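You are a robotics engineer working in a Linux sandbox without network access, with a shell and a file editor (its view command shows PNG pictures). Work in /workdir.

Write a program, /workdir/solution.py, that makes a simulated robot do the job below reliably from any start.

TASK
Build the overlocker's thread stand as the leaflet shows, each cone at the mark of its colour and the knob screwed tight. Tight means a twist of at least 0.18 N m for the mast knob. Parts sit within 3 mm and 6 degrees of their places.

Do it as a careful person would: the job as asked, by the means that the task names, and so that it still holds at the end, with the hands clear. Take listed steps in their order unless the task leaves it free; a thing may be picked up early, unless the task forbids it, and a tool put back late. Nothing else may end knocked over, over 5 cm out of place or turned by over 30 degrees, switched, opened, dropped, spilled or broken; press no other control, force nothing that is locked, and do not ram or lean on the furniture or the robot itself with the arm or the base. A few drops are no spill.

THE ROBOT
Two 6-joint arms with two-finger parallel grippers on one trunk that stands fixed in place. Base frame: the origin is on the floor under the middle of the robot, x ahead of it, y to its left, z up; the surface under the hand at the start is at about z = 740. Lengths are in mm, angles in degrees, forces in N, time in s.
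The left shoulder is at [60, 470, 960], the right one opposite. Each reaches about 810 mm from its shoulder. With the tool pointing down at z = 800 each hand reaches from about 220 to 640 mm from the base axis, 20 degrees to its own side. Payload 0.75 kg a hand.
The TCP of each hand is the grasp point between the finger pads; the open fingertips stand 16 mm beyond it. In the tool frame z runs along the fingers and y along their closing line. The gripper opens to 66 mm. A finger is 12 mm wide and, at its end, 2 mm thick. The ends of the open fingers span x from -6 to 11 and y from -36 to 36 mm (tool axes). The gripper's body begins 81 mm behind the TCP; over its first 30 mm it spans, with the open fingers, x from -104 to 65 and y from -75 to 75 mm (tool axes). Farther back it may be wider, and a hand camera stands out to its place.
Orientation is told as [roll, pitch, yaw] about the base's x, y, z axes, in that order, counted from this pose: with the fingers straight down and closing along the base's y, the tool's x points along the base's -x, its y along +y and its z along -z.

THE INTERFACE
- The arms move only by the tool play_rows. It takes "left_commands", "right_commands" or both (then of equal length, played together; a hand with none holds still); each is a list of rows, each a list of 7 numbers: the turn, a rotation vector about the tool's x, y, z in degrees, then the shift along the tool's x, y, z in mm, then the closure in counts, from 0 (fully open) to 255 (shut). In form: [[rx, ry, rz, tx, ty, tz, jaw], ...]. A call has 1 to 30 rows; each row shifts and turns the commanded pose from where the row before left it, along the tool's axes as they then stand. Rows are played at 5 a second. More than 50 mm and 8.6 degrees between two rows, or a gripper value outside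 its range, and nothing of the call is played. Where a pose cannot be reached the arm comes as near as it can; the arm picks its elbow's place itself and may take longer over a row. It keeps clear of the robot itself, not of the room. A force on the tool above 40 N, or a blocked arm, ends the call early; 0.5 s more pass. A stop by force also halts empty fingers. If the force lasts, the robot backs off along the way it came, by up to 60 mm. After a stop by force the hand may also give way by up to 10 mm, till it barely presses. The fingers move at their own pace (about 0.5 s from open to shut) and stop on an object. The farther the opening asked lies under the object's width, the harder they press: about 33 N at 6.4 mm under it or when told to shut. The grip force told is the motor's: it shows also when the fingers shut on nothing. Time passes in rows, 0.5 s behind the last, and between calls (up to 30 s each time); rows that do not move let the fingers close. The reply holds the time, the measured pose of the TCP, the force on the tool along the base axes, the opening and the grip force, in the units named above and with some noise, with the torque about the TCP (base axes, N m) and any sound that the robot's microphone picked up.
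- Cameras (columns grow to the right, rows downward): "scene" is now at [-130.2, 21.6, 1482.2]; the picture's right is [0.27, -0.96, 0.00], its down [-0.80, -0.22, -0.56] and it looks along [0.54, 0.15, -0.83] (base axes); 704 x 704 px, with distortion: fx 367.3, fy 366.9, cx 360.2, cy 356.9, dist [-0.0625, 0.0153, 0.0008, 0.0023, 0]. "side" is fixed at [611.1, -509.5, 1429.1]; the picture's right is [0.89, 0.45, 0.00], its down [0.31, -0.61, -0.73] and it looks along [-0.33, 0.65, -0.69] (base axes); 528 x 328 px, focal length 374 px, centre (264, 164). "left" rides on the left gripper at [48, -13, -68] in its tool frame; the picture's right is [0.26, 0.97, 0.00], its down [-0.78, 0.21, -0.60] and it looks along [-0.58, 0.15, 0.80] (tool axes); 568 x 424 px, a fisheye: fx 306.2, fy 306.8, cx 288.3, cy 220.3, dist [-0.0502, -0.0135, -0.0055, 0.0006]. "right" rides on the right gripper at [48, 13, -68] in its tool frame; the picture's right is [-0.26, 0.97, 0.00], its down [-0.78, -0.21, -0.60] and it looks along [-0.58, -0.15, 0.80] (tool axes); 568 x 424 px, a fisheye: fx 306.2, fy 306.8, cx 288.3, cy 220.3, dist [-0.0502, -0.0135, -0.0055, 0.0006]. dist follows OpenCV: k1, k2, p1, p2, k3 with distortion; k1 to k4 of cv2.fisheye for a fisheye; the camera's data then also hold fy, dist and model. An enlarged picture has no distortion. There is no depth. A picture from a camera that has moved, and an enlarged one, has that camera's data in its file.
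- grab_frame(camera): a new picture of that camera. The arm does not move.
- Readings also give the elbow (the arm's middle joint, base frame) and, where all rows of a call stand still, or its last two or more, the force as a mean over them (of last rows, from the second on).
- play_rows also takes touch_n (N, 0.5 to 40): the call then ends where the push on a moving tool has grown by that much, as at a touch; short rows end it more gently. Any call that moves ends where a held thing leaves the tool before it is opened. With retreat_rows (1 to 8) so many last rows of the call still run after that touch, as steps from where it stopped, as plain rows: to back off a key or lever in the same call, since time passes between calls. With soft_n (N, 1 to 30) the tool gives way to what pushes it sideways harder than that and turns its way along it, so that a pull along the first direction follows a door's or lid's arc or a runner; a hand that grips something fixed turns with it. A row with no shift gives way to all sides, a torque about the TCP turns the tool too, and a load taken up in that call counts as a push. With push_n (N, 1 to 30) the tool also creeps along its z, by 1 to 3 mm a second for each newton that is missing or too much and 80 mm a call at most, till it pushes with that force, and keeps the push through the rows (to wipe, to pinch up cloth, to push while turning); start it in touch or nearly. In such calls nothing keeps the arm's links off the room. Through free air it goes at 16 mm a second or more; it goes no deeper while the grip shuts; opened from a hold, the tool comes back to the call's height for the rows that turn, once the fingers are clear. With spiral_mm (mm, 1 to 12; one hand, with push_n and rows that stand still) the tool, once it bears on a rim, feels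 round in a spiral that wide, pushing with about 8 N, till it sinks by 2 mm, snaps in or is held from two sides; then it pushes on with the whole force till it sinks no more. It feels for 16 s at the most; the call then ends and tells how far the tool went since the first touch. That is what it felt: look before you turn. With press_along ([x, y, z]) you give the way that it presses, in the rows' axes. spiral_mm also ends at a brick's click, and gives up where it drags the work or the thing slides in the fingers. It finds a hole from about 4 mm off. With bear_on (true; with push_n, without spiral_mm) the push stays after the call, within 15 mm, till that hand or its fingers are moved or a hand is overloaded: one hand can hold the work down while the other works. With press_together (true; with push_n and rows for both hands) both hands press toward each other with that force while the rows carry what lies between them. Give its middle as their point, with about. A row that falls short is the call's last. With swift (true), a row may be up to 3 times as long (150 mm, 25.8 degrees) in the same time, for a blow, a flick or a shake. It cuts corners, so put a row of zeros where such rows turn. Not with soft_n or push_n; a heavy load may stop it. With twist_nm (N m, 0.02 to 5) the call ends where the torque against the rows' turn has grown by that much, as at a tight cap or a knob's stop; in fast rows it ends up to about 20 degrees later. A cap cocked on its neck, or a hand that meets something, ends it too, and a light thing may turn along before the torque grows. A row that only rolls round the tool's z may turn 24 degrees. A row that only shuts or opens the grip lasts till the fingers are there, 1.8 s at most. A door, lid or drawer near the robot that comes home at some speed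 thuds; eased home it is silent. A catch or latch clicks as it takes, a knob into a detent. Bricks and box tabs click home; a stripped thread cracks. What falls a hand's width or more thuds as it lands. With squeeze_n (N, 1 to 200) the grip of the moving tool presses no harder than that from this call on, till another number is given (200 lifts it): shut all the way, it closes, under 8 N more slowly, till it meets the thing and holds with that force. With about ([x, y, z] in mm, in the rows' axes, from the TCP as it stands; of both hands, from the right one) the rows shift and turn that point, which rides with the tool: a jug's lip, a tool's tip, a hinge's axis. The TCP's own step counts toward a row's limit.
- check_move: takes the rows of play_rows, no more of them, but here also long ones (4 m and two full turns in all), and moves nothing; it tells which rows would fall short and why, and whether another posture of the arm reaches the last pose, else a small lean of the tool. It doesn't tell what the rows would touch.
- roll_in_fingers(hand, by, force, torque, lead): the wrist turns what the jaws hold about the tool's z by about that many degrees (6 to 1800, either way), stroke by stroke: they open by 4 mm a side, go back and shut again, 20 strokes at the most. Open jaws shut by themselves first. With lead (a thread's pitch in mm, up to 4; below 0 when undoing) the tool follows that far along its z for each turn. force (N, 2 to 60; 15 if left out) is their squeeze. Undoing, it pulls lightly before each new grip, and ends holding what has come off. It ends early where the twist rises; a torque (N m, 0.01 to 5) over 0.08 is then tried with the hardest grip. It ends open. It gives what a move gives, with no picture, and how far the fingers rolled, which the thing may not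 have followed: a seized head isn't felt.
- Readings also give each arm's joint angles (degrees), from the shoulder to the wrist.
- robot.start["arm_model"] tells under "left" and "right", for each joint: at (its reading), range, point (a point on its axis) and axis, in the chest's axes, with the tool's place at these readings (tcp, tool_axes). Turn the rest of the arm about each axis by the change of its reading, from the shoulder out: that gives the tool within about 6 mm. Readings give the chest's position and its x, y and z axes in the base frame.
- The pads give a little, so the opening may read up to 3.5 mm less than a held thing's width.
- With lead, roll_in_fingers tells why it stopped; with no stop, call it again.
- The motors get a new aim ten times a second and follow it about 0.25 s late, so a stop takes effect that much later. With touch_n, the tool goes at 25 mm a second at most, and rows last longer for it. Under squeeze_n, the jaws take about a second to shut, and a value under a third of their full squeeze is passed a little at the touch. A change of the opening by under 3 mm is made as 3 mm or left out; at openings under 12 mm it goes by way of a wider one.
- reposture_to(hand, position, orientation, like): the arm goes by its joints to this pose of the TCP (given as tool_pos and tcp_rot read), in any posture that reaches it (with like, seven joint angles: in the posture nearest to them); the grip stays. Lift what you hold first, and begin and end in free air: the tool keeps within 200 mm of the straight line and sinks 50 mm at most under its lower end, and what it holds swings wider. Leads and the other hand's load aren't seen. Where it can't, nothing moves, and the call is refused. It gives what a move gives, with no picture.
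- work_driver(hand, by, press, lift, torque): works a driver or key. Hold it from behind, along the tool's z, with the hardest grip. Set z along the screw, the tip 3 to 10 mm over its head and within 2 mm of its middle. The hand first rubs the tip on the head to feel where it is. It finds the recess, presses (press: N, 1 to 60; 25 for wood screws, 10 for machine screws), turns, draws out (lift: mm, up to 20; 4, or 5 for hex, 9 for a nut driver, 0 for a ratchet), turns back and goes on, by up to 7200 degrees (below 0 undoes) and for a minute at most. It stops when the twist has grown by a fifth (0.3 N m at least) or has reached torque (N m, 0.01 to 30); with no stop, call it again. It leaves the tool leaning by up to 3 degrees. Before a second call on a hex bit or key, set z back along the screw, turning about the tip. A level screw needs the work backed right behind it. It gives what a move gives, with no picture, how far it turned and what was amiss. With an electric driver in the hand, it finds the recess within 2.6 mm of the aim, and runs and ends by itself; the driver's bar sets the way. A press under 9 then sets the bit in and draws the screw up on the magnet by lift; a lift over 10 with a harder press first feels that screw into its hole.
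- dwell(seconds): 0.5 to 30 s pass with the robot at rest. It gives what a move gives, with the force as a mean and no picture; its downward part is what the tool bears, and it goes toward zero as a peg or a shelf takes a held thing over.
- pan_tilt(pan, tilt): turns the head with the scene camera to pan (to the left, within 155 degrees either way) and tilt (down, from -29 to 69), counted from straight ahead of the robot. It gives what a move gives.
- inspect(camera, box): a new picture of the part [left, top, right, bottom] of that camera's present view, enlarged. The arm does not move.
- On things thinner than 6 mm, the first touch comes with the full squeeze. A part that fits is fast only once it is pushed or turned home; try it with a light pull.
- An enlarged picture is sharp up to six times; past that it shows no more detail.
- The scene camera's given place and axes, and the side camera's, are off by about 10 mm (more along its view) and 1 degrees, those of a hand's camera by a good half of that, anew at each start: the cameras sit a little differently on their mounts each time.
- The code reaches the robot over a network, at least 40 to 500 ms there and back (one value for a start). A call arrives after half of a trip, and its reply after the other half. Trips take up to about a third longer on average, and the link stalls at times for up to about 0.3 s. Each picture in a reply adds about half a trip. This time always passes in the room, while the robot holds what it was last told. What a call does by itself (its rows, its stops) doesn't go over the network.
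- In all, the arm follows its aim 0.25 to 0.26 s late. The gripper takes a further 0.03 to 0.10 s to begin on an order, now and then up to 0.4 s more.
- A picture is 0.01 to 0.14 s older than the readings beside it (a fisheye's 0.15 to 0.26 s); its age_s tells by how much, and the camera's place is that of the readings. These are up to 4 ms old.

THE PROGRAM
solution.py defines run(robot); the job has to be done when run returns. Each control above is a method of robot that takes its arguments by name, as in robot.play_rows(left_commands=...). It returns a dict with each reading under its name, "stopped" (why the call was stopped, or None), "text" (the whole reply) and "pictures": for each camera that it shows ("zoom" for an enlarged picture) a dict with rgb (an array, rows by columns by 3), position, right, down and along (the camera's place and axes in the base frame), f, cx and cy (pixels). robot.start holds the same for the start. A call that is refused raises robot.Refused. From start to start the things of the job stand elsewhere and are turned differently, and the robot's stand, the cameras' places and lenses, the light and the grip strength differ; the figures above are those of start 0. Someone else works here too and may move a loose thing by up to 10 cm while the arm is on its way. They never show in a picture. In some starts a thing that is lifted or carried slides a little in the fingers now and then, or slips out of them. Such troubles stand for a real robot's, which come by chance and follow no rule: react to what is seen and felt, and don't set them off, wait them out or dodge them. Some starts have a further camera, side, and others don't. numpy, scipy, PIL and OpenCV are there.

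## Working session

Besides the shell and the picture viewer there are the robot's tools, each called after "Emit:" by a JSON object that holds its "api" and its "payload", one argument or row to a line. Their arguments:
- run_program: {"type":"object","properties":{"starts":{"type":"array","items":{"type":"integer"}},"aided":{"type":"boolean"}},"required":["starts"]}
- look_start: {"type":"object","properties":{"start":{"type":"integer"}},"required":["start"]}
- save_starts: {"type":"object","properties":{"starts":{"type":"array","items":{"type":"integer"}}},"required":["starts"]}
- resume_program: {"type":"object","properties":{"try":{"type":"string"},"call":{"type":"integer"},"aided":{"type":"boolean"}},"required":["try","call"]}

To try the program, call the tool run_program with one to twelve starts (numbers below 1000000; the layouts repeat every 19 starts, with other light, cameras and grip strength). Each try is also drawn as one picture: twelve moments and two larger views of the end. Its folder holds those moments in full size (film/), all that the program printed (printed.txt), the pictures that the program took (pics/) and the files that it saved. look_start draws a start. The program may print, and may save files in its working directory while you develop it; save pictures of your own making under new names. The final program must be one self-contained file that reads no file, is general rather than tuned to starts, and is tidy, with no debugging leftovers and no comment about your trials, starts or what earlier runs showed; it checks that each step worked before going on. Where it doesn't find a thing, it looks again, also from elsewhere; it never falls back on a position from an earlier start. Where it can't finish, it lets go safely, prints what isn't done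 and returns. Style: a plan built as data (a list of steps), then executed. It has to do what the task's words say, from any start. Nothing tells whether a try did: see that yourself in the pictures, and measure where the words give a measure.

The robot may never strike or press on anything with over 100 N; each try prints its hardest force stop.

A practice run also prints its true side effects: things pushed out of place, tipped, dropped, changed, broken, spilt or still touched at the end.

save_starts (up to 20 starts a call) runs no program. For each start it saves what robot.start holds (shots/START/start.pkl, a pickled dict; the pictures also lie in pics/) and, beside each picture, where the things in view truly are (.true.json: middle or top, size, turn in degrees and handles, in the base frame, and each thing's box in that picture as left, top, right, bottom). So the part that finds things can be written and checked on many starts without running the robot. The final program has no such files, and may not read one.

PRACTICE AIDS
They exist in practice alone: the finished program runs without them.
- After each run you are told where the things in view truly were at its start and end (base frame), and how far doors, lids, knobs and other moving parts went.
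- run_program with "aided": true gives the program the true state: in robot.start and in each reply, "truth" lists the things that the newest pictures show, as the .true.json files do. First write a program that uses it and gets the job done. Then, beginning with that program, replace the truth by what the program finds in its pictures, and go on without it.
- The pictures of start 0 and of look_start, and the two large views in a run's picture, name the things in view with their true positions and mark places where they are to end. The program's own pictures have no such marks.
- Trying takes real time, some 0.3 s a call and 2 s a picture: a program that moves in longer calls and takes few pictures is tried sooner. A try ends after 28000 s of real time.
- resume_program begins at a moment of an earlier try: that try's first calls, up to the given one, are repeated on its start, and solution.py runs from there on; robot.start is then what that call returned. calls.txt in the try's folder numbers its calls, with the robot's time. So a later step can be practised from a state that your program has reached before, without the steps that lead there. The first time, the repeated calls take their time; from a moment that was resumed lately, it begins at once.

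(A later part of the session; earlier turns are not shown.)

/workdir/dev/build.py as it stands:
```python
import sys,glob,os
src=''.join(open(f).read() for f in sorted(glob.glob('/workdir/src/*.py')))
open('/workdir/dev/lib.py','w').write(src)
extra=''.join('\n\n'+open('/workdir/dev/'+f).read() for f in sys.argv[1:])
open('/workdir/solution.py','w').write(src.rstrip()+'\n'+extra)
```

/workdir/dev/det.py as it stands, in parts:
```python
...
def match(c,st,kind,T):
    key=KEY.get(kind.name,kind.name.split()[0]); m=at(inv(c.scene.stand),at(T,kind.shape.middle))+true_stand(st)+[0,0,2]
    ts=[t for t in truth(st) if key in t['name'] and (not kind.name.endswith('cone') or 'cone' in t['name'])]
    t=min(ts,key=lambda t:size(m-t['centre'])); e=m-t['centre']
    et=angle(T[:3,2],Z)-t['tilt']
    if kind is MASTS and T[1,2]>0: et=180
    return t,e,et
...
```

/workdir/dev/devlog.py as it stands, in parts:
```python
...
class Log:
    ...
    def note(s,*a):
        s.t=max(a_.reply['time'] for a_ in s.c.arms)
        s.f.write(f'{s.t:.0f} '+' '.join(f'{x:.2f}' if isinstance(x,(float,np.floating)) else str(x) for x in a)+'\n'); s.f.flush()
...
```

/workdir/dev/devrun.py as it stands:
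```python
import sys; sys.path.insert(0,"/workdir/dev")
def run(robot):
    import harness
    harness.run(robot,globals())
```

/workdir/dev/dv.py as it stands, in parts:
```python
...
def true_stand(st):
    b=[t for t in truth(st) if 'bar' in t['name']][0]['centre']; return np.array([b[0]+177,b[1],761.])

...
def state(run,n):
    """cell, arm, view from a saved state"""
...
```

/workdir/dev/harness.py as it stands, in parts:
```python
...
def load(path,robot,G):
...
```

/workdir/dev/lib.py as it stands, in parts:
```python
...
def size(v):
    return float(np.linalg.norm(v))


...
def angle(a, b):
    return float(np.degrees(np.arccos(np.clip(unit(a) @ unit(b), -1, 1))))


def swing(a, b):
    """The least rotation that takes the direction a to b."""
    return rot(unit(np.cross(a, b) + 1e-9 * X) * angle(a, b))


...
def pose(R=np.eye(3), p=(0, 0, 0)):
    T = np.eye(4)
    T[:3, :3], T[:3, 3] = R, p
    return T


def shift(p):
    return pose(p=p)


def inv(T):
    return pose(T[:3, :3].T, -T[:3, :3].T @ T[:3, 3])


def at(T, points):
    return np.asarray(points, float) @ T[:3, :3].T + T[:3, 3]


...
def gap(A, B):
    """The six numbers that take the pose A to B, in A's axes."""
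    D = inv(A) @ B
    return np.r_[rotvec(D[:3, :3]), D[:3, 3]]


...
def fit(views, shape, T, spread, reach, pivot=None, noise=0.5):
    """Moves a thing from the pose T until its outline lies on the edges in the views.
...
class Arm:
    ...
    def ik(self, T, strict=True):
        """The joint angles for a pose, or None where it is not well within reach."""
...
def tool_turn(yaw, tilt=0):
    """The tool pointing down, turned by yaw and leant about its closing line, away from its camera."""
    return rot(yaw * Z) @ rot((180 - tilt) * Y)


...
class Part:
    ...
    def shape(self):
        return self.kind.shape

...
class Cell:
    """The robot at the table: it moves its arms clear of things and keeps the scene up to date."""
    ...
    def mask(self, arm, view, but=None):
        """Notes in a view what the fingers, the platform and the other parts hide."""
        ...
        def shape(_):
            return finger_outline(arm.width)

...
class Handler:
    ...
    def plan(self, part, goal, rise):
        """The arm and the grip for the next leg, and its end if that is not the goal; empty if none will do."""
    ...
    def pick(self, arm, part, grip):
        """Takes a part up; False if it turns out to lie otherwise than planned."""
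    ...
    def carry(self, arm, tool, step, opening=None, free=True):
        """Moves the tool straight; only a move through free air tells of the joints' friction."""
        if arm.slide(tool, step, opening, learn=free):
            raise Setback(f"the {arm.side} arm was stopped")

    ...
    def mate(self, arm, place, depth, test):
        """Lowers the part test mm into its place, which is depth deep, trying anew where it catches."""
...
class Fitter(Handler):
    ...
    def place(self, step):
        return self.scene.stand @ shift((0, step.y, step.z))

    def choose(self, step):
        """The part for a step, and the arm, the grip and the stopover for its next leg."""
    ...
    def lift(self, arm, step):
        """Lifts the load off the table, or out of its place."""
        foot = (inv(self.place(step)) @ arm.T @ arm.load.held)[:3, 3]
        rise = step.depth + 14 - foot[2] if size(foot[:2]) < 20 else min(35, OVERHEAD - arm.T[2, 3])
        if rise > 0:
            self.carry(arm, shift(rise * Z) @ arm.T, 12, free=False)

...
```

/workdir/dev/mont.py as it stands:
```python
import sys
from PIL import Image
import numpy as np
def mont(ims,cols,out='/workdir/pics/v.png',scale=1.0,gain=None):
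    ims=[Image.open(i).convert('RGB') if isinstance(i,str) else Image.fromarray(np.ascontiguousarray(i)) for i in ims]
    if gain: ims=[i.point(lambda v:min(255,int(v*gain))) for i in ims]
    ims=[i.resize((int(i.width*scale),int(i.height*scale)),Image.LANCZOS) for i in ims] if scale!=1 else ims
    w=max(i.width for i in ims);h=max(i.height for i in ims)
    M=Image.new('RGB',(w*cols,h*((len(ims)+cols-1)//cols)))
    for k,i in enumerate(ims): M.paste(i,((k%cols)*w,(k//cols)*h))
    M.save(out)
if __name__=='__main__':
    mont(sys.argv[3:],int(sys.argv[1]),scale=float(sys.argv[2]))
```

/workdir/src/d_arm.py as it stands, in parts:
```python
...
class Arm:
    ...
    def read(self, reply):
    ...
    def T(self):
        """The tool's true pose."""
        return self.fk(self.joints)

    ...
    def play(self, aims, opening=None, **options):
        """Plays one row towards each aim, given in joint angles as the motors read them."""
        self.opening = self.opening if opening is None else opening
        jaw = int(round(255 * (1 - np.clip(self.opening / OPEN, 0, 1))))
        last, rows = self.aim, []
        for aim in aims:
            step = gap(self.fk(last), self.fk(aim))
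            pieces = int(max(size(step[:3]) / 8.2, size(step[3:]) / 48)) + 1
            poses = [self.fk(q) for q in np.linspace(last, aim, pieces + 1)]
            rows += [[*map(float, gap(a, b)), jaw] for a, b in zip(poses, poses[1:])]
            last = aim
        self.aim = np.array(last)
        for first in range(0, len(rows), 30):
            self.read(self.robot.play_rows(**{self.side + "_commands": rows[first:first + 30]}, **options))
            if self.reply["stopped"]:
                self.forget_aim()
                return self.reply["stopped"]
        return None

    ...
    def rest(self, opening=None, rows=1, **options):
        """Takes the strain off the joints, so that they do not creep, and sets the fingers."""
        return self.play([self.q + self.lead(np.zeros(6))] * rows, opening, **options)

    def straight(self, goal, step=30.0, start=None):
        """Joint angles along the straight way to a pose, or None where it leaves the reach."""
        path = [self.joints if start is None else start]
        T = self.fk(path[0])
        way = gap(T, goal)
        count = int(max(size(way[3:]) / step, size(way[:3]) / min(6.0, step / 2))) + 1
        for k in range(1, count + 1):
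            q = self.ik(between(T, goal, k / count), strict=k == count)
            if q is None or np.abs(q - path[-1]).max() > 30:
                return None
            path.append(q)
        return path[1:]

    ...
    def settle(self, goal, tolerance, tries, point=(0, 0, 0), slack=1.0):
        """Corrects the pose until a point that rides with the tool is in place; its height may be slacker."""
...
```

```bash
cd /workdir; grep -h roll_in runs/010_start9/texts.txt runs/010_start29/texts.txt; grep -h "PRINT" runs/010_start9/notes.txt | tail -3; tail -25 runs/010_start9/notes.txt; tail -12 runs/010_start9/calls.txt
```

```text
#159 roll_in_fingers [('hand', 'left'), ('by', 1080), ('force', 15), ('torque', 0.3), ('lead', 1.0)] ['time: 347.8', 'stopped: the force on the tool changed by as much as was asked; the commanded pose is now the measured one', 'fingers rolled: 101.0', 'strokes: 3']
#197 roll_in_fingers [('hand', 'left'), ('by', 1080), ('force', 15), ('torque', 0.3), ('lead', 1.0)] ['time: 397.2', 'stopped: the force on the tool changed by as much as was asked; the commanded pose is now the measured one', 'fingers rolled: 102.0', 'strokes: 4']
348 PRINT {'stopped': 'the force on the tool changed by as much as was asked; the commanded pose is now the measured one', 'text': 'time: 347.8\nleft_tool_pos: [500.8, 153.4, 1034.3]\nleft_tcp_rot: [-0.8, 1.3, 168.0]\nleft_force: [3.1, -1.6, 2.4]\nleft_ft_torque: [0.28, 0.28, 0.03]\nleft_gripper_width: 66.0\nleft_finger_force: 0.2\nleft_joint angles: [36.1, 49.2, 0.0, 16.5, -1.4, 113.3, -156.5]\nleft_elbow: [275.1, 312.9, 1111.1]\nright_tool_pos: [330.1, -443.0, 1076.2]\nright_tcp_rot: [5.6, -2.6, -4.4]\nright_force: [0.8, -0.5, 0.1]\nright_ft_torque: [-0.02, -0.01, -0.03]\nright_gripper_width: 66.0\nright_finger_force: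 0.1\nright_joint angles: [1.8, -18.8, 0.0, 106.6, 5.3, 89.0, 6.1]\nright_elbow: [19.9, -471.1, 1262.9]\nchest position: [-0.0, -0.0, 960.1]\nchest axes: [[1.0, 0.0, 0.0], [0.0, 1.0, 0.0], [0.0, 0.0, 1.0]]\nhead pan, tilt: [7.5, 45.5]\nstopped: the force on the tool changed by as much as was asked; the commanded pose is now the measured one\nfingers rolled: 101.0\nstrokes: 3', 'time': 347.8, 'fingers rolled': 101.0, 'strokes': 3}
268 measure 36 guide bar w 19.20 moved [-0.1  0.  -0.1 -0.  -0.  -0. ] scores ['1.00/105'] stand 0.83/42 [ 0.2 -0.4  0.5] at [ -1.   -0.1 197.2]
270     slide 4 by 9 err [ 0.4 -0.7  1.6] q [ 0 -3  2  2 -5 -2] F [14 -7 16]
274     slide 8 by 20 err [-1.   0.1  1.5] q [ 0 -5  6  1 -4 -2] F [ 0 -1 -8]
276 confirm 37 True guide bar 1.00/111 [-0.1 -0.4 -0.1  0.6  0.4  0.1]
276 STEP 14 call 139
276 PLAN knob 0 left from [-112.  181.   -5.] tilt 0 None
282 observe 38 left target [ 0.3 -0.2  0.1  0.4 -4.   0.1]
285     slide 20 by 55 err [-2.2 -1.6 -0.7] q [  1   0   2   8  -1 -13] F [-2  2  6]
286     slide 30 by 4 err [-0.3 -2.1 -0.2] q [  1   1  -1   8  -1 -10] F [-11   4   5]
287     slide 30 by 2 err [1.5 0.5 2.8] q [ 0 -4  0 -5  1  5] F [12 -4 -8]
289     slide 5 by 13 err [ 0.2 -0.7 -0. ] q [ 1  0  1  1 -3  0] F [0 0 6]
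290 picked True knob w 29.10 grip 17.80
292     slide 12 by 35 err [ 1.4 -1.2  4.9] q [ 0 -9  2  1 -2  1] F [ -2   0 -10]
299 measure 39 knob w 29.10 moved [ 0.1 -3.9  0.  -0.3 -0.1 -1.3] scores ['1.00/24'] stand 0.80/92 [0.3 0.2 1.1] at [  3.8   2.6 229.2]
301     slide 6 by 10 err [ 2.8  0.5 -1.5] q [  0  20 -36  -7  18   7] F [-11   9  -4]
303     slide 6 by 3 err [ 1.7  0.1 -3.8] q [ 0  4 -1 -4 -2  5] F [ 24 -18   6]
304     slide 30 by 3 err [ 1.5  0.2 -2.6] q [ 0  5 -4 -4  1  5] F [ 23 -16   5]
305     slide 30 by 3 err [-0.9  1.  -3. ] q [ 0 -3 11  0 -4  1] F [ 23 -17   6]
306     slide 30 by 3 err [-0.  -0.1  1. ] q [ 0 -1  0  0  0  1] F [-23  17  -9]
308     slide 3 by 10 err [-0.1  0.5  0.5] q [ 0  0 -1  0  2 -1] F [ 28 -21   9]
308 measure 40 knob w 28.20 moved [ 0.  -2.8  0.  -0.1 -0.1 -0.9] scores ['1.00/21'] stand 0.88/94 [ 0.3 -0.6  0.7] at [  0.3  -0.5 208.8]
348 PRINT {'stopped': 'the force on the tool changed by as much as was asked; the commanded pose is now the measured one', 'text': 'time: 347.8\nleft_tool_pos: [500.8, 153.4, 1034.3]\nleft_tcp_rot: [-0.8, 1.3, 168.0]\nleft_force: [3.1, -1.6, 2.4]\nleft_ft_torque: [0.28, 0.28, 0.03]\nleft_gripper_width: 66.0\nleft_finger_force: 0.2\nleft_joint angles: [36.1, 49.2, 0.0, 16.5, -1.4, 113.3, -156.5]\nleft_elbow: [275.1, 312.9, 1111.1]\nright_tool_pos: [330.1, -443.0, 1076.2]\nright_tcp_rot: [5.6, -2.6, -4.4]\nright_force: [0.8, -0.5, 0.1]\nright_ft_torque: [-0.02, -0.01, -0.03]\nright_gripper_width: 66.0\nright_finger_force: 0.1\nright_joint angles: [1.8, -18.8, 0.0, 106.6, 5.3, 89.0, 6.1]\nright_elbow: [19.9, -471.1, 1262.9]\nchest position: [-0.0, -0.0, 960.1]\nchest axes: [[1.0, 0.0, 0.0], [0.0, 1.0, 0.0], [0.0, 0.0, 1.0]]\nhead pan, tilt: [7.5, 45.5]\nstopped: the force on the tool changed by as much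 as was asked; the commanded pose is now the measured one\nfingers rolled: 101.0\nstrokes: 3', 'time': 347.8, 'fingers rolled': 101.0, 'strokes': 3}
357 confirm 42 True knob 1.00/35 [ 0.4 -0.2 -0.  -0.1 -0.6  1.8]
357 STEP 15 call 167
364 cpu 44.69
157 308.4 s play_rows
158 308.7 s grab_frame
159 347.8 s roll_in_fingers
160 349.2 s play_rows
161 350.5 s play_rows
162 350.8 s grab_frame
163 352.3 s reposture_to
164 354.6 s play_rows
165 355.6 s play_rows
166 356.7 s play_rows
167 357.1 s grab_frame
168 364.0 s play_rows
```

```bash
cd /workdir/dev; cat > /tmp/a.py <<'E'
import sys; sys.path.insert(0,'/workdir/dev')
from dv import *
for st in range(19):
    S=pickle.load(open(f'/workdir/shots/{st}/start.pkl','rb'))
    c=Cell(types.SimpleNamespace(start=S)); p=true_stand(st)
    out=[]
    for a in c.arms:
        q=a.ik(pose(tool_turn(0),p+[0,0,228]),strict=False); out.append(q.round())
    print(st,p,*out)
print(a.limits,a.sense,c.arms[0].sense,a.crook,a.upper,a.fore,a.hand)
E
python3 /tmp/a.py; grep -n "ft_torque" /workdir/runs/011_start9/texts.txt | head -3; cat /workdir/runs/011_start9/printed.txt | tail; ls /workdir/runs/011_start9
```

```text
0 [407. 205. 761.] [37. 16. 82. -0. 82. 37.] [ 63.  62.  11.  -0. 107.  63.]
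1 [457. 155. 761.] [38. 31. 58. -0. 91. 38.] [ 58.  62.  11.  -0. 107.  58.]
2 [407. 205. 761.] [37. 16. 82. -0. 82. 37.] [ 63.  62.  11.  -0. 107.  63.]
3 [407. 305. 761.] [25.  6. 96. -0. 78. 25.] [ 66.  64.  11.  -0. 105.  66.]
4 [457. 155. 761.] [38. 31. 58. -0. 91. 38.] [ 58.  62.  11.  -0. 107.  58.]
5 [407. 205. 761.] [37. 16. 82. -0. 82. 37.] [ 63.  62.  11.  -0. 107.  63.]
6 [407. 305. 761.] [25.  6. 96. -0. 78. 25.] [ 66.  64.  11.  -0. 105.  66.]
7 [407. 155. 761.] [42. 22. 72. -0. 85. 42.] [ 61.  61.  11.  -0. 108.  61.]
8 [457. 255. 761.] [28. 19. 78. -0. 83. 28.] [ 61.  63.  11.  -0. 105.  61.]
9 [507. 155. 761.] [ 35.  44.  35.  -0. 101.  35.] [ 54.  62.  11.  -0. 107.  54.]
10 [407. 105. 761.] [46. 31. 59. -0. 90. 46.] [ 59.  60.  11.  -0. 109.  59.]
11 [407. 305. 761.] [25.  6. 96. -0. 78. 25.] [ 66.  64.  11.  -0. 105.  66.]
12 [407. 205. 761.] [37. 16. 82. -0. 82. 37.] [ 63.  62.  11.  -0. 107.  63.]
13 [457. 305. 761.] [23. 15. 84. -0. 81. 23.] [ 63.  64.  11.  -0. 105.  63.]
14 [457. 155. 761.] [38. 31. 58. -0. 91. 38.] [ 58.  62.  11.  -0. 107.  58.]
15 [407. 205. 761.] [37. 16. 82. -0. 82. 37.] [ 63.  62.  11.  -0. 107.  63.]
16 [407. 205. 761.] [37. 16. 82. -0. 82. 37.] [ 63.  62.  11.  -0. 107.  63.]
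17 [457. 305. 761.] [23. 15. 84. -0. 81. 23.] [ 63.  64.  11.  -0. 105.  63.]
18 [407. 255. 761.] [32. 11. 90. -0. 79. 32.] [ 64.  63.  11.  -0. 106.  64.]
[[-175.  175.]
 [-104.   70.]
 [   2.  178.]
 [-175.  175.]
 [-105.  126.]
 [-175.  175.]] 1.0 -1.0 11.221523822366503 305.90152010083244 299.99774999156244 199.71827657978628
calls.txt
ck14.pkl
film
film.png
notes.txt
ov
pics
printed.txt
solution.py
texts.txt
```

```bash
cd /workdir/dev; python3 - <<'E'
import re
p='/workdir/src/d_arm.py'; s=open(p).read()
s=s.replace("""            pieces = int(max(size(step[:3]) / 8.2, size(step[3:]) / 48)) + 1
""","""            most = 23.9 if np.allclose(last[:5], aim[:5]) else 8.2
            pieces = int(max(size(step[:3]) / most, size(step[3:]) / 48)) + 1
""")
s=s.replace("rows += [[*map(float, gap(a, b)), jaw]","rows += [[*map(float, gap(a, b).round(5)), jaw]")
s=s.replace('''    def straight(self, goal''','''    def roll(self, to, step, **options):
        """Turns the last joint alone to an angle, counted clockwise."""
        goal = np.r_[self.aim[:5], to * self.sense]
        return self.play(np.linspace(self.aim, goal, int(size(goal - self.aim) / step) + 2)[1:], **options)

    def straight(self, goal''')
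open(p,'w').write(s)
E
cat > opts.py <<'E'
RESUME='010_start9/ck14.pkl'; STOP=14
def HOOK(c,h,D,G,robot,plan):
    globals().update({k:v for k,v in G.items() if not k.startswith('__')}); step=plan[14]
    def knob(tag,arm):
        r=robot.grab_frame(camera='left'); t=[t for t in r['truth'] if 'knob' in t['name']]
        D.note(tag,[(t['centre'],t['yaw'],t['tilt']) for t in t],'tool',(inv(c.scene.stand)@arm.T)[:3,3],'tilt',angle(arm.T[:3,2],-Z),'q5',arm.q[5],'aim',arm.aim[5],'F',arm.force,'T',arm.reply['left_ft_torque'],'w',arm.width,arm.grip,arm.reply['stopped'])
    part,arm,grip,via=h.choose(step); h.pick(arm,part,grip); h.lift(arm,step)
    h.mate(arm,lambda:h.place(step),step.depth,step.test); knob('mated',arm)
    h.carry(arm,shift(-1*Z)@arm.T,4,free=False); knob('pressed',arm)
    for k in range(10):
        s=arm.roll(160,15,twist_nm=0.2); knob('turned',arm)
        if s: break
        arm.rest(40,3); knob('opened',arm)
        arm.roll(-160,23.5)
        arm.settle(pose(swing(arm.T[:3,2],-Z)@arm.T[:3,:3],at(c.scene.stand,(0,0,226.5-0.8*k))),1.2,2,slack=2); knob('back',arm)
        arm.rest(0,3,squeeze_n=15); knob('shut',arm)
    arm.rest(); knob('rest',arm)
E
python3 build.py devrun.py; python3 -c "import lib"
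```

```text
(no output)
```

Emit:
{"api": "resume_program", "payload": {
  "try": "010_start9",
  "call": 139,
  "aided": true
}}

```text
start 9: the program ran to its end; ended at 418 s after 87 calls; force stops 0; side effects: ts knob is still touched; picture: runs/012_start9/film.png
truly, at the start (base frame, mm): foam pad middle [392.0, -13.0, 753.0], turned -67.0 degrees; centring insert middle [386.0, -223.0, 769.0], turned -84.0 degrees; yellow overlock cone middle [542.0, 395.0, 801.0], turned -90.0 degrees; foam pad middle [507.0, -155.0, 753.0], turned 100.0 degrees; centring insert middle [492.0, -254.0, 765.0], turned 104.0 degrees; green overlock cone middle [510.0, 637.0, 763.0], turned -8.0 degrees; foam pad middle [475.0, -80.0, 753.0], turned -90.0 degrees; centring insert middle [317.0, -60.0, 769.0], turned -90.0 degrees; red overlock cone middle [591.0, 498.0, 801.0], turned 19.0 degrees; foam pad middle [580.0, -249.0, 750.0], turned -12.0 degrees; centring insert middle [376.0, -154.0, 769.0], turned -170.0 degrees; blue overlock cone middle [443.0, 462.0, 801.0], turned 104.0 degrees; square mast middle [402.0, 154.0, 765.0], turned 177.0 degrees; thread guide bar middle [330.0, 155.0, 765.0], turned -90.0 degrees; mast knob middle [395.0, 332.0, 759.0], turned 139.0 degrees; thread stand board middle [442.0, 155.0, 749.0], turned -90.0 degrees
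truly, at the end (base frame, mm): foam pad middle [392.0, -13.0, 753.0], turned -67.0 degrees; centring insert middle [386.0, -223.0, 769.0], turned -84.0 degrees; yellow overlock cone middle [542.0, 395.0, 801.0], turned -90.0 degrees; foam pad middle [507.0, -155.0, 753.0], turned 100.0 degrees; centring insert middle [492.0, -254.0, 765.0], turned 104.0 degrees; green overlock cone middle [510.0, 637.0, 763.0], turned -8.0 degrees; foam pad middle [475.0, -80.0, 753.0], turned -90.0 degrees; centring insert middle [317.0, -60.0, 769.0], turned -90.0 degrees; red overlock cone middle [591.0, 498.0, 801.0], turned 19.0 degrees; foam pad middle [580.0, -249.0, 750.0], turned -12.0 degrees; centring insert middle [376.0, -154.0, 769.0], turned -170.0 degrees; blue overlock cone middle [443.0, 462.0, 801.0], turned 104.0 degrees; square mast middle [507.0, 154.0, 869.0], turned 0.0 degrees; thread guide bar middle [507.0, 154.0, 959.0], turned 85.0 degrees; mast knob middle [507.0, 154.0, 975.0], turned 13.0 degrees; thread stand base middle [507.0, 155.0, 791.0], turned -90.0 degrees
```

```bash
cd /workdir; tail -50 runs/012_start9/notes.txt | cut -c1-260; tail -5 runs/012_start9/texts.txt
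```

```text
290 picked True knob w 29.10 grip 18.10
292     slide 12 by 35 err [ 0.9 -0.3  2.3] q [ 0 -6  4  0 -6  0] F [  0   1 -10]
299 measure 2 knob w 29.10 moved [-0.  -0.1  0.   0.7 -0.2 -1.4] scores ['1.00/21', '1.00/21'] stand 0.87/93 [ 0.4 -0.5  0.5] at [  4.8   3.1 228. ]
301     slide 6 by 10 err [ 1.6  1.2 -2.1] q [  1   8 -10  -7   7   9] F [ 29 -20   8]
302     slide 6 by 2 err [ 0.7  0.3 -1.2] q [ 0  6 -8 -3  6  7] F [ 28 -20   8]
303     slide 30 by 1 err [-0.2  0.5 -0.8] q [ 0 -5 10 -1 -7  4] F [ 24 -17   7]
305     slide 3 by 8 err [-0.2 -0.2  0.8] q [ 0 -3  4  2 -4 -1] F [ 24 -17  10]
305 measure 3 knob w 29.10 moved [ 0.  -0.  -0.   0.2  0.  -0.3] scores ['1.00/21', '1.00/21'] stand 0.86/94 [ 0.1 -0.3  0.7] at [  0.7  -0.8 208.8]
305 mated [([507.0, 154.0, 981.0], 36.0, 0)] tool [  0.8  -0.3 226.6] tilt 0.28 q5 -51.47 aim -51.30 F [ 23.8 -17.3  10.4] T [0.36, 0.39, 0.04] w 29.10 17.50 None
307     slide 4 by 1 err [-0.7  1.   1.9] q [ 0 -4  3  0  0  0] F [ 20 -14   6]
307 pressed [([507.0, 154.0, 982.0], 36.0, 0)] tool [  0.1   0.7 227.5] tilt 0.30 q5 -51.45 aim -51.25 F [ 20.2 -14.5   5.5] T [0.29, 0.31, 0.03] w 29.10 17.50 None
310 turned [([506.0, 155.0, 981.0], -72.0, 0)] tool [ -0.1   0.4 226.5] tilt 0.39 q5 -159.48 aim -160.00 F [ -8.9   5.5 -10.5] T [-0.22, -0.45, 0.09] w 29.10 17.80 None
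312 opened [([507.0, 155.0, 981.0], -71.0, 0)] tool [ -0.    0.8 227.2] tilt 0.39 q5 -159.62 aim -159.26 F [-4.   2.4 -2.6] T [0.14, 0.1, 0.0] w 39.90 0.00 None
317 back [([507.0, 155.0, 981.0], -71.0, 0)] tool [  0.1   0.3 225.7] tilt 0.36 q5 159.02 aim 160.00 F [11.3 -8.7  5.1] T [0.32, 0.26, -0.02] w 39.90 0.00 None
319 shut [([507.0, 155.0, 981.0], -71.0, 0)] tool [  0.4   0.3 225.7] tilt 0.48 q5 159.12 aim 159.23 F [-5.7  2.8 -0.5] T [-0.07, 0.07, 0.02] w 28.50 15.30 None
324 turned [([506.0, 155.0, 983.0], -30.0, 0)] tool [ -0.3   0.6 227.5] tilt 0.56 q5 -159.73 aim -160.00 F [-20.7  13.9  -5.9] T [-0.39, -0.34, 0.06] w 28.50 14.60 None
326 opened [([507.0, 155.0, 980.0], -28.0, 0)] tool [ -0.1  -0.1 229.7] tilt 0.70 q5 -159.79 aim -159.51 F [ 14.5 -12.1   7.4] T [0.28, 0.26, -0.04] w 40.50 0.20 None
330 back [([507.0, 155.0, 980.0], -28.0, 0)] tool [  0.5   0.8 226.7] tilt 0.61 q5 158.99 aim 160.00 F [ 15.3 -10.2   5.2] T [0.24, 0.22, 0.02] w 40.50 0.00 None
333 shut [([508.0, 155.0, 980.0], -28.0, 0)] tool [  1.1   0.7 227.4] tilt 0.74 q5 159.08 aim 159.20 F [12.1 -8.1  9. ] T [0.25, 0.32, 0.01] w 29.40 14.90 None
338 turned [([507.0, 155.0, 982.0], 13.0, 0)] tool [ -0.2   0.8 229.9] tilt 0.96 q5 -159.95 aim -160.00 F [-15.9  10.7  -8.1] T [-0.13, -0.06, 0.02] w 29.40 14.70 None
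340 opened [([507.0, 155.0, 979.0], 15.0, 0)] tool [  0.5   1.2 228.7] tilt 1.01 q5 -160.10 aim -159.74 F [ 17.9 -12.7   7.7] T [0.33, 0.29, 0.05] w 40.20 0.10 None
346     slide 30 by 4 err [ 0.7  1.  -0.6] q [-1 -2  4 -1 -4  3] F [-11   9  -2]
347     slide 30 by 1 err [-0.1  0.2 -0.9] q [ 0 -1  4 -1 -3  2] F [-23  16  -8]
347 back [([507.0, 155.0, 979.0], 15.0, 0)] tool [ -0.1   0.2 224. ] tilt 0.08 q5 159.18 aim 159.04 F [-23.1  16.2  -8.3] T [-0.22, -0.36, 0.02] w 40.20 0.10 None
349 shut [([507.0, 155.0, 979.0], 15.0, 0)] tool [  0.3  -0.3 226. ] tilt 0.21 q5 158.91 aim 159.27 F [ 20.  -14.1  11.6] T [0.31, 0.36, 0.0] w 28.50 15.20 None
355 turned [([506.0, 155.0, 978.0], 57.0, 0)] tool [ -0.2   0.2 225.3] tilt 0.07 q5 -159.75 aim -160.00 F [-9.7  6.4  0.9] T [-0.17, -0.09, 0.07] w 28.50 15.20 None
357 opened [([507.0, 155.0, 978.0], 57.0, 0)] tool [  0.2   0.1 225.2] tilt 0.16 q5 -160.07 aim -159.66 F [ 1.5 -2.3  0.3] T [0.12, 0.03, 0.0] w 40.50 0.00 None
361 back [([507.0, 155.0, 978.0], 57.0, 0)] tool [ -0.5   0.3 224.2] tilt 0.07 q5 158.86 aim 160.00 F [-1.6  0.6 -2.3] T [-0.09, -0.25, -0.02] w 40.50 0.10 None
363 shut [([507.0, 155.0, 978.0], 57.0, 0)] tool [  0.4   0.1 222.1] tilt 0.22 q5 159.05 aim 158.95 F [ 21.6 -16.3   9.4] T [0.29, 0.3, 0.1] w 29.10 15.00 None
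369 turned [([507.0, 155.0, 982.0], 98.0, 0)] tool [ -0.1   0.7 225.9] tilt 0.20 q5 -159.52 aim -160.00 F [12.1 -9.7  5.5] T [0.36, 0.32, 0.08] w 29.10 15.20 None
371 opened [([507.0, 155.0, 977.0], 99.0, 0)] tool [  0.    0.7 222.9] tilt 0.07 q5 -160.02 aim -159.43 F [ 8.8 -6.3  1.3] T [0.09, 0.04, -0.03] w 39.90 0.10 None
376     slide 30 by 2 err [ 0.9  0.6 -1.1] q [-1  0  2  0 -3  2] F [-24  16  -9]
378     slide 30 by 2 err [ 0.6  0.7 -2.2] q [-1  0  5 -1 -4 -1] F [ 2 -1 -4]
378 back [([507.0, 155.0, 977.0], 99.0, 0)] tool [  0.6   0.7 221.1] tilt 0.07 q5 159.08 aim 159.13 F [ 1.9 -0.6 -3.8] T [-0.18, -0.42, 0.04] w 39.90 0.10 None
380 shut [([507.0, 155.0, 977.0], 99.0, 0)] tool [  0.4   0.7 220.5] tilt 0.16 q5 158.90 aim 159.15 F [12.4 -9.6  3.8] T [0.16, 0.11, 0.0] w 29.10 14.50 None
386 turned [([506.0, 155.0, 977.0], 142.0, 0)] tool [ -0.6   1.  220.4] tilt 0.38 q5 -159.69 aim -160.00 F [-15.3  10.3 -11.4] T [-0.22, -0.39, 0.06] w 28.80 15.10 None
388 opened [([507.0, 155.0, 976.0], 142.0, 0)] tool [ -0.8   1.  220. ] tilt 0.48 q5 -160.19 aim -159.63 F [ 18.6 -13.3   7.2] T [0.26, 0.31, -0.02] w 39.90 0.10 None
393     slide 30 by 2 err [-1.2  0.  -2.6] q [ 0  0  5  2 -2 -2] F [ 1 -1  2]
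394     slide 30 by 3 err [0.8 0.5 5.5] q [  0   0 -10  -2   7  -2] F [-17  13  -8]
394 back [([507.0, 155.0, 976.0], 142.0, 0)] tool [  0.8   0.5 228. ] tilt 0.42 q5 158.75 aim 159.10 F [-17.2  12.7  -8.3] T [-0.23, -0.34, -0.01] w 39.90 0.00 None
396 shut [([508.0, 155.0, 976.0], 142.0, 0)] tool [  1.3  -0.  228.4] tilt 0.63 q5 158.77 aim 158.87 F [ 21.8 -15.5  12.4] T [0.32, 0.38, 0.03] w 28.80 15.10 None
402 turned [([506.0, 154.0, 976.0], -177.0, 0)] tool [  0.4  -0.4 228. ] tilt 0.43 q5 -159.65 aim -160.00 F [ 6.5 -3.9  1.5] T [-0.11, 0.12, 0.03] w 28.50 14.50 None
404 opened [([507.0, 155.0, 975.0], -177.0, 0)] tool [  0.9  -0.7 230.7] tilt 0.83 q5 -159.96 aim -159.54 F [ 14.9 -11.6   5.8] T [0.32, 0.29, 0.01] w 39.60 0.10 None
410     slide 30 by 9 err [0.6 0.1 0.4] q [ 0  4 -7 -1  5 -1] F [ 4 -2  7]
410 back [([507.0, 155.0, 975.0], -177.0, 0)] tool [  0.6   0.1 222.1] tilt 0.16 q5 159.05 aim 159.30 F [ 4.5 -2.4  6.9] T [0.2, 0.37, 0.04] w 39.60 0.00 None
412 shut [([507.0, 155.0, 976.0], -177.0, 0)] tool [  0.2   0.  222.2] tilt 0.15 q5 159.06 aim 159.17 F [-12.9   9.4  -2.1] T [-0.11, -0.2, 0.02] w 29.40 13.90 None
416 STOP left stopped in row 14 (left hand): the torque grew by the amount asked; the commanded pose is now the measured one
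416 turned [([508.0, 154.0, 976.0], 13.0, 0)] tool [  0.8   0.1 223.4] tilt 0.14 q5 -31.87 aim -31.87 F [-5.7  2.7  0.8] T [-0.21, -0.28, -0.03] w 28.80 15.70 stopped in row 14 (left hand): the torque grew by the amount asked; the commanded pose is now the mea
418 rest [([507.0, 154.0, 975.0], 13.0, 0)] tool [  0.5  -0.8 222.5] tilt 0.33 q5 -31.30 aim -31.75 F [ 19.9 -13.5   9.9] T [0.22, 0.45, -0.06] w 28.80 15.40 None
418 cpu 1.80
#218 play_rows [] ['time: 408.3', "left joints allow a turn about the tool's z of: [330.0, -10.0]"]
#219 play_rows [] ['time: 409.5', "left joints allow a turn about the tool's z of: [330.0, -10.0]"]
#221 play_rows [('squeeze_n', 15)] ['time: 411.5', "left joints allow a turn about the tool's z of: [330.0, -10.0]"]
#223 play_rows [('twist_nm', 0.2)] ['time: 415.9', "left joints allow a turn about the tool's z of: [140.0, -200.0]", 'stopped in row 14 (left hand): the torque grew by the amount asked; the commanded pose is now the measured one']
#225 play_rows [] ['time: 417.7', "left joints allow a turn about the tool's z of: [140.0, -200.0]"]
```

```bash
cd /workdir; cat > solution.py <<'E'
def run(robot):
    f=open('notes.txt','w')
    def log(tag,r):
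        t=robot.grab_frame(camera='left')['truth']
        f.write(f"{tag} q {r['left_joint angles'][-1]} Tz {r['left_ft_torque'][2]} w {r['left_gripper_width']} {r['left_finger_force']} {[(x['name'][-6:],x['centre'],x['yaw']) for x in t if any(k in x['name'] for k in ('knob','bar','base','mast'))]} {r['stopped']} {[l for l in r['text'].split(chr(10)) if 'sound' in l or 'heard' in l]}\n"); f.flush()
    r=robot.play_rows(left_commands=[[0,0,0,0,0,0,255]]*3,squeeze_n=200); log('shut',r)
    for k in range(14):
        r=robot.play_rows(left_commands=[[0,0,1.5,0,0,0,255]]+[[0,0,0,0,0,0,255]]*3); log('cw',r)
        if abs(r['left_ft_torque'][2])>0.55: break
    for k in range(10):
        r=robot.play_rows(left_commands=[[0,0,-1.5,0,0,0,255]]+[[0,0,0,0,0,0,255]]*3); log('ccw',r)
        if r['left_ft_torque'][2]<-0.12: break
    f.write(str(robot.grab_frame(camera='left')['truth']))
E
```

```text
(no output)
```

Emit:
{"api": "resume_program", "payload": {
  "try": "012_start9",
  "call": 225,
  "aided": true
}}

```text
start 9: the program ran to its end; ended at 469 s after 47 calls; force stops 0; side effects: ts knob is still touched; picture: runs/013_start9/film.png
truly, at the start (base frame, mm): foam pad middle [392.0, -13.0, 753.0], turned -67.0 degrees; centring insert middle [386.0, -223.0, 769.0], turned -84.0 degrees; yellow overlock cone middle [542.0, 395.0, 801.0], turned -90.0 degrees; foam pad middle [507.0, -155.0, 753.0], turned 100.0 degrees; centring insert middle [492.0, -254.0, 765.0], turned 104.0 degrees; green overlock cone middle [510.0, 637.0, 763.0], turned -8.0 degrees; foam pad middle [475.0, -80.0, 753.0], turned -90.0 degrees; centring insert middle [317.0, -60.0, 769.0], turned -90.0 degrees; red overlock cone middle [591.0, 498.0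, 801.0], turned 19.0 degrees; foam pad middle [580.0, -249.0, 750.0], turned -12.0 degrees; centring insert middle [376.0, -154.0, 769.0], turned -170.0 degrees; blue overlock cone middle [443.0, 462.0, 801.0], turned 104.0 degrees; square mast middle [402.0, 154.0, 765.0], turned 177.0 degrees; thread guide bar middle [330.0, 155.0, 765.0], turned -90.0 degrees; mast knob middle [395.0, 332.0, 759.0], turned 139.0 degrees; thread stand board middle [442.0, 155.0, 749.0], turned -90.0 degrees
truly, at the end (base frame, mm): foam pad middle [392.0, -13.0, 753.0], turned -67.0 degrees; centring insert middle [386.0, -223.0, 769.0], turned -84.0 degrees; yellow overlock cone middle [542.0, 395.0, 801.0], turned -90.0 degrees; foam pad middle [507.0, -155.0, 753.0], turned 100.0 degrees; centring insert middle [492.0, -254.0, 765.0], turned 104.0 degrees; green overlock cone middle [510.0, 637.0, 763.0], turned -8.0 degrees; foam pad middle [475.0, -80.0, 753.0], turned -90.0 degrees; centring insert middle [317.0, -60.0, 769.0], turned -90.0 degrees; red overlock cone middle [591.0, 498.0, 801.0], turned 19.0 degrees; foam pad middle [580.0, -249.0, 750.0], turned -12.0 degrees; centring insert middle [376.0, -154.0, 769.0], turned -170.0 degrees; blue overlock cone middle [443.0, 462.0, 801.0], turned 104.0 degrees; square mast middle [507.0, 154.0, 873.0], turned 4.0 degrees; thread guide bar middle [507.0, 154.0, 963.0], turned 89.0 degrees; mast knob middle [507.0, 154.0, 979.0], turned 5.0 degrees; thread stand base middle [507.0, 155.0, 791.0], turned -90.0 degrees
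```

```bash
cd /workdir; cat runs/013_start9/notes.txt | cut -c1-900
```

```text
shut q -31.3 Tz -0.04 w 28.5 29.9 [('e mast', [507.0, 155.0, 870.0], 0.0), ('de bar', [507.0, 154.0, 959.0], 85.0), ('t knob', [507.0, 154.0, 975.0], 13.0), ('d base', [507.0, 155.0, 791.0], -90.0)] None []
cw q -32.5 Tz 0.01 w 28.5 30.2 [('e mast', [507.0, 155.0, 869.0], -1.0), ('de bar', [507.0, 154.0, 959.0], 84.0), ('t knob', [507.0, 154.0, 975.0], 12.0), ('d base', [507.0, 155.0, 791.0], -90.0)] None []
cw q -34.0 Tz 0.05 w 28.5 30.1 [('e mast', [507.0, 154.0, 872.0], -3.0), ('de bar', [507.0, 154.0, 961.0], 82.0), ('t knob', [507.0, 154.0, 977.0], 10.0), ('d base', [507.0, 155.0, 791.0], -90.0)] None []
cw q -35.2 Tz 0.15 w 28.5 30.0 [('e mast', [507.0, 155.0, 872.0], -4.0), ('de bar', [507.0, 154.0, 962.0], 81.0), ('t knob', [507.0, 154.0, 978.0], 9.0), ('d base', [507.0, 155.0, 791.0], -90.0)] None []
cw q -36.1 Tz 0.29 w 28.5 30.2 [('e mast', [507.0, 155.0, 872.0], -5.0), ('de bar', [507.0, 154.0, 962.0], 80.0), ('t knob', [507.0, 154.0, 978.0], 8.0), ('d base', [507.0, 155.0, 791.0], -90.0)] None []
cw q -37.3 Tz 0.36 w 28.5 29.7 [('e mast', [507.0, 155.0, 872.0], -5.0), ('de bar', [507.0, 155.0, 961.0], 80.0), ('t knob', [507.0, 154.0, 977.0], 7.0), ('d base', [507.0, 155.0, 791.0], -90.0)] None []
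cw q -39.0 Tz 0.39 w 28.5 30.0 [('e mast', [507.0, 155.0, 872.0], -5.0), ('de bar', [507.0, 155.0, 962.0], 80.0), ('t knob', [506.0, 155.0, 977.0], 5.0), ('d base', [507.0, 155.0, 791.0], -90.0)] None []
cw q -40.2 Tz 0.33 w 28.5 29.6 [('e mast', [507.0, 155.0, 872.0], -5.0), ('de bar', [507.0, 155.0, 962.0], 80.0), ('t knob', [506.0, 155.0, 978.0], 4.0), ('d base', [507.0, 155.0, 791.0], -90.0)] None []
cw q -41.8 Tz 0.39 w 28.5 29.9 [('e mast', [507.0, 155.0, 872.0], -6.0), ('de bar', [507.0, 155.0, 962.0], 79.0), ('t knob', [507.0, 155.0, 978.0], 3.0), ('d base', [507.0, 155.0, 791.0], -90.0)] None []
cw q -43.2 Tz 0.41 w 28.5 30.2 [('e mast', [507.0, 155.0, 872.0], -6.0), ('de bar', [507.0, 155.0, 962.0], 79.0), ('t knob', [507.0, 155.0, 978.0], 1.0), ('d base', [507.0, 155.0, 791.0], -90.0)] None []
cw q -44.5 Tz 0.46 w 28.5 30.5 [('e mast', [507.0, 155.0, 872.0], -6.0), ('de bar', [507.0, 155.0, 962.0], 79.0), ('t knob', [507.0, 155.0, 978.0], 0.0), ('d base', [507.0, 155.0, 791.0], -90.0)] None []
cw q -45.8 Tz 0.46 w 28.5 29.5 [('e mast', [507.0, 155.0, 872.0], -6.0), ('de bar', [507.0, 155.0, 962.0], 79.0), ('t knob', [507.0, 155.0, 978.0], -1.0), ('d base', [507.0, 155.0, 791.0], -90.0)] None []
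cw q -47.4 Tz 0.5 w 28.5 30.3 [('e mast', [507.0, 155.0, 872.0], -6.0), ('de bar', [507.0, 155.0, 962.0], 79.0), ('t knob', [507.0, 155.0, 978.0], -2.0), ('d base', [507.0, 155.0, 791.0], -90.0)] None []
cw q -48.9 Tz 0.53 w 28.5 30.3 [('e mast', [507.0, 155.0, 872.0], -6.0), ('de bar', [507.0, 155.0, 962.0], 79.0), ('t knob', [507.0, 155.0, 978.0], -4.0), ('d base', [507.0, 155.0, 791.0], -90.0)] None []
cw q -50.6 Tz 0.44 w 28.5 31.0 [('e mast', [507.0, 155.0, 872.0], -6.0), ('de bar', [507.0, 155.0, 962.0], 79.0), ('t knob', [507.0, 155.0, 978.0], -4.0), ('d base', [507.0, 155.0, 791.0], -90.0)] None []
ccw q -50.3 Tz 0.22 w 28.5 30.3 [('e mast', [507.0, 155.0, 872.0], -5.0), ('de bar', [507.0, 155.0, 962.0], 80.0), ('t knob', [507.0, 155.0, 978.0], -4.0), ('d base', [507.0, 155.0, 791.0], -90.0)] None []
ccw q -49.4 Tz 0.04 w 28.5 29.7 [('e mast', [507.0, 155.0, 872.0], -4.0), ('de bar', [507.0, 155.0, 962.0], 81.0), ('t knob', [507.0, 155.0, 978.0], -3.0), ('d base', [507.0, 155.0, 791.0], -90.0)] None []
ccw q -47.9 Tz -0.04 w 28.5 30.5 [('e mast', [507.0, 155.0, 872.0], -3.0), ('de bar', [507.0, 155.0, 962.0], 82.0), ('t knob', [507.0, 154.0, 978.0], -2.0), ('d base', [507.0, 155.0, 791.0], -90.0)] None []
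ccw q -46.2 Tz -0.05 w 28.5 30.7 [('e mast', [507.0, 154.0, 873.0], -1.0), ('de bar', [507.0, 154.0, 962.0], 84.0), ('t knob', [507.0, 154.0, 978.0], 0.0), ('d base', [507.0, 155.0, 791.0], -90.0)] None []
ccw q -45.1 Tz -0.05 w 28.5 30.5 [('e mast', [507.0, 154.0, 873.0], 0.0), ('de bar', [507.0, 154.0, 963.0], 85.0), ('t knob', [507.0, 154.0, 979.0], 1.0), ('d base', [507.0, 155.0, 791.0], -90.0)] None []
ccw q -43.5 Tz 0.0 w 28.8 30.4 [('e mast', [507.0, 154.0, 873.0], 2.0), ('de bar', [507.0, 154.0, 963.0], 86.0), ('t knob', [507.0, 154.0, 979.0], 3.0), ('d base', [507.0, 155.0, 791.0], -90.0)] None []
ccw q -42.0 Tz -0.03 w 28.8 30.3 [('e mast', [507.0, 154.0, 873.0], 3.0), ('de bar', [507.0, 154.0, 963.0], 88.0), ('t knob', [507.0, 154.0, 979.0], 4.0), ('d base', [507.0, 155.0, 791.0], -90.0)] None []
ccw q -40.9 Tz -0.13 w 28.8 30.5 [('e mast', [507.0, 154.0, 873.0], 4.0), ('de bar', [507.0, 154.0, 963.0], 89.0), ('t knob', [507.0, 154.0, 979.0], 5.0), ('d base', [507.0, 155.0, 791.0], -90.0)] None []
[{'name': 'foam pad', 'centre': [392.0, -13.0, 753.0], 'size': [54.0, 54.0, 9.0], 'yaw': -67.0, 'tilt': 0, 'foot_top_z': [749.0, 758.0]}, {'name': 'centring insert', 'centre': [386.0, -223.0, 769.0], 'size': [43.0, 43.0, 40.0], 'yaw': -84.0, 'tilt': 0, 'foot_top_z': [749.0, 789.0]}, {'name': 'yellow overlock cone', 'centre': [542.0, 395.0, 801.0], 'size': [57.0, 57.0, 105.0], 'yaw': -90.0, 'tilt': 0, 'foot_top_z': [749.0, 854.0]}, {'name': 'foam pad', 'centre': [507.0, -155.0, 753.0], 'size': [54.0, 54.0, 9.0], 'yaw': 100.0, 'tilt': 0, 'foot_top_z': [749.0, 758.0]}, {'name': 'centring insert', 'centre': [492.0, -254.0, 765.0], 'size': [43.0, 43.0, 40.0], 'yaw': 104.0, 'tilt': 15, 'foot_top_z': [739.0, 791.0]}, {'name': 'green overlock cone', 'centre': [510.0, 637.0,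 763.0], 'size': [57.0, 57.0, 105.0], 'yaw': -8.0, 'tilt': 96, 'foot_top_z': [723.0, 804.0]}, {'name': 'foam pad', 'centre':
```

```bash
cd /workdir/dev; grep -n "confirm" ../runs/010_start9/notes.txt ../runs/010_start29/notes.txt; cat > /tmp/a.py <<'E'
import sys; sys.path.insert(0,'/workdir/dev')
from dv import *
import re
for run in ('010_start9','010_start29','009_start1'):
  for l in open(f'/workdir/runs/{run}/notes.txt'):
    m=re.match(r'\d+ confirm (\d+) \w+ (.*?) \d',l)
    if not m: continue
    try: c,a,v=state(run,int(m[1]))
    except Exception as e: print(run,m[1],e); continue
    ps=[p for p in c.scene.parts if p.kind.name==m[2] and p.placed]
    if not ps: continue
    p=min(ps,key=lambda p:size(p.middle-a.T[:3,3]))
    c.mask(a,v,p)
    out=[]
    for sp in ((2,2,2,2,2,3),(2,2,3,.8,.8,6)):
        s=fit([v],p.shape.outline,p.T,sp,10,noise=0.7); out+=[f'{s.score:.2f}/{s.count}',gap(p.T,s.T).round(1)]
    print(run,m[1],m[2],*out)
E
python3 /tmp/a.py
```

```text
../runs/010_start9/notes.txt:44:235 confirm 33 True mast 0.83/72 [ 0.2  1.5  0.1 -1.1 -0.3 -1.5]
../runs/010_start9/notes.txt:63:276 confirm 37 True guide bar 1.00/111 [-0.1 -0.4 -0.1  0.6  0.4  0.1]
../runs/010_start9/notes.txt:82:357 confirm 42 True knob 1.00/35 [ 0.4 -0.2 -0.  -0.1 -0.6  1.8]
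../runs/010_start29/notes.txt:42:272 confirm 38 True mast 0.80/100 [ 0.2 -0.3  0.4 -0.2 -0.8  0.9]
../runs/010_start29/notes.txt:77:318 confirm 46 True guide bar 0.97/116 [-0.1 -1.1  0.2  0.1  0.3  0.1]
../runs/010_start29/notes.txt:97:404 confirm 51 True knob 1.00/32 [ 0.3  0.  -0.  -0.3 -0.3  1.2]
010_start9 33 mast 0.83/72 [ 0.2  1.4  0.2 -1.1 -0.4 -1.6] 0.84/73 [ 0.2  1.4  0.6 -0.1 -0.4 -1.9]
010_start9 37 guide bar 1.00/111 [-0.1 -0.4 -0.1  0.6  0.4  0.1] 1.00/111 [-0.   0.2 -0.1  0.5  0.4  0.1]
010_start9 42 knob 1.00/35 [ 0.4 -0.2 -0.  -0.1 -0.6  1.8] 1.00/35 [ 0.5 -0.5 -0.  -0.1 -0.3  3.4]
010_start29 38 mast 0.80/100 [ 0.2 -0.3  0.4 -0.2 -0.8  0.9] 0.82/100 [ 0.4 -0.3  0.3 -0.2 -0.5  2.5]
010_start29 46 guide bar 0.97/116 [-0.1 -1.1  0.2  0.1  0.3  0.1] 0.97/116 [-0.1 -1.1  0.2  0.1  0.2  0. ]
010_start29 51 knob 1.00/32 [ 0.3  0.  -0.  -0.3 -0.3  1.2] 1.00/32 [ 0.6 -0.3  0.  -0.2 -0.2  1.3]
009_start1 36 foam pad 0.98/60 [ 0.1  0.5 -0.  -0.1  0.4  0.3] 0.98/60 [ 0.1  0.5 -0.  -0.1  0.3  0.3]
009_start1 42 foam pad 0.86/64 [-0.7  0.4 -0.   1.3  0.   0.4] 0.86/63 [-0.7  0.6 -0.   1.2  0.1  0.6]
009_start1 48 foam pad 0.86/65 [-0.5  0.6 -0.   0.1  0.4  0.3] 0.85/65 [-0.4  0.5 -0.   0.1  0.3  0.2]
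009_start1 52 foam pad 0.98/63 [ 0.2 -0.  -0.   0.7  0.3 -0. ] 0.98/63 [ 0.1 -0.  -0.   0.6  0.1  0.1]
009_start1 56 centring insert 0.87/108 [ 0.2  0.1 -0.  -0.2 -0.1 -0. ] 0.88/108 [ 0.2  0.1  0.  -0.2 -0.1 -0. ]
009_start1 60 centring insert 0.81/93 [ 0.   0.1 -0.   0.7 -0.8  0.1] 0.81/94 [ 0.2  0.3 -0.   0.7 -0.6  0. ]
009_start1 64 centring insert 0.92/93 [-0.  -0.2 -0.   0.1  0.7 -0.1] 0.92/93 [-0.1 -0.3 -0.   0.1  0.4 -0.3]
009_start1 68 centring insert 0.86/107 [ 0.1 -0.  -0.  -0.1  0.1 -0.1] 0.85/107 [ 0.1 -0.1 -0.  -0.   0.  -0. ]
009_start1 72 yellow cone 0.83/187 [ 0.   0.2  0.  -0.  -0.6  0.1] 0.82/187 [ 0.   0.2  0.  -0.  -0.6  0.1]
009_start1 76 green cone 0.77/188 [ 0.8  0.5  0.  -1.   1.2  0.3] 0.78/188 [ 0.6  0.4  0.  -0.8  0.8  0.2]
009_start1 81 red cone 0.81/183 [0.  0.1 0.  0.3 0.2 0.4] 0.82/183 [-0.   0.1  0.   0.3  0.2  0.4]
009_start1 85 blue cone 0.80/202 [ 0.5  0.6  0.  -1.   0.7 -0.1] 0.81/202 [ 0.4  0.5  0.  -0.8  0.4 -0.2]
009_start1 91 mast 0.79/105 [-0.2  0.1 -0.3 -0.2 -0.8  0.4] 0.81/105 [-0.2 -0.1 -0.5 -0.3 -0.6  0.9]
009_start1 95 guide bar 0.95/111 [ 0.1  0.3 -0.1 -0.3  0.4 -0.2] 0.95/111 [ 0.   0.1 -0.1 -0.2  0.4 -0.3]
009_start1 101 knob 0.89/37 [ 0.2 -0.5 -0.   0.5  0.6  5.3] 0.97/37 [-0.7 -0.3  0.   0.3  0.7  6.4]
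```

```bash
cd /workdir; grep -v "slide" runs/010_start22/notes.txt | head -60 | cut -c1-220
```

```text
60 observe 14 left foam pad:found[ -43. -364.  -10.]/0 foam pad:found[ -32. -235.   -9.]/1 foam pad:found[  49. -370.  -10.]/1 centring insert:found[-121. -341.    6.]/0 centring insert:found[-190. -215.    5.]/0 centrin
72 observe 15 left foam pad:found[  55. -235.   -9.]/1
82 observe 16 left blue cone:found[-59. 242.  37.]/0 knob:found[-88. 148.  -5.]/0 guide bar:found[-177.   -0.    2.]/0 mast:found[-104.   -3.    2.]/90
94 observe 17 left yellow cone:found[ 21. 246.  38.]/0 green cone:found[-60. 334.  38.]/0 blue cone:LOST[-59. 242.  37.]/0
98 observe 18 left blue cone:found[-60. 240.  37.]/0 guide bar:LOST[-177.   -0.    2.]/0
103 observe 19 left guide bar:found[-177.   -0.    2.]/0
111 observe 20 left red cone:found[147. 460.  -1.]/95
114 observe 21 left
122 observe 22 left
124 observe 23 left
131 observe 24 left blue cone:LOST[-60. 240.  37.]/0
134 observe 25 left
138 observe 26 left
145 observe 27 left
153 observe 28 right
160 observe 29 left
167 observe 30 right
173 observe 31 left
180 observe 32 left
184 observe 33 left
189 observe 34 left
193 observe 35 left blue cone:found[-59. 240.  38.]/0
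202 observe 36 left blue cone:LOST[-59. 240.  38.]/0
206 observe 37 left
210 observe 38 left
214 observe 39 left
224 observe 40 left
233 observe 41 right
240 observe 42 left
249 observe 43 right
260 observe 44 left
263 observe 45 left
263 GAVE UP not found: blue cone
263 cpu 51.83
```

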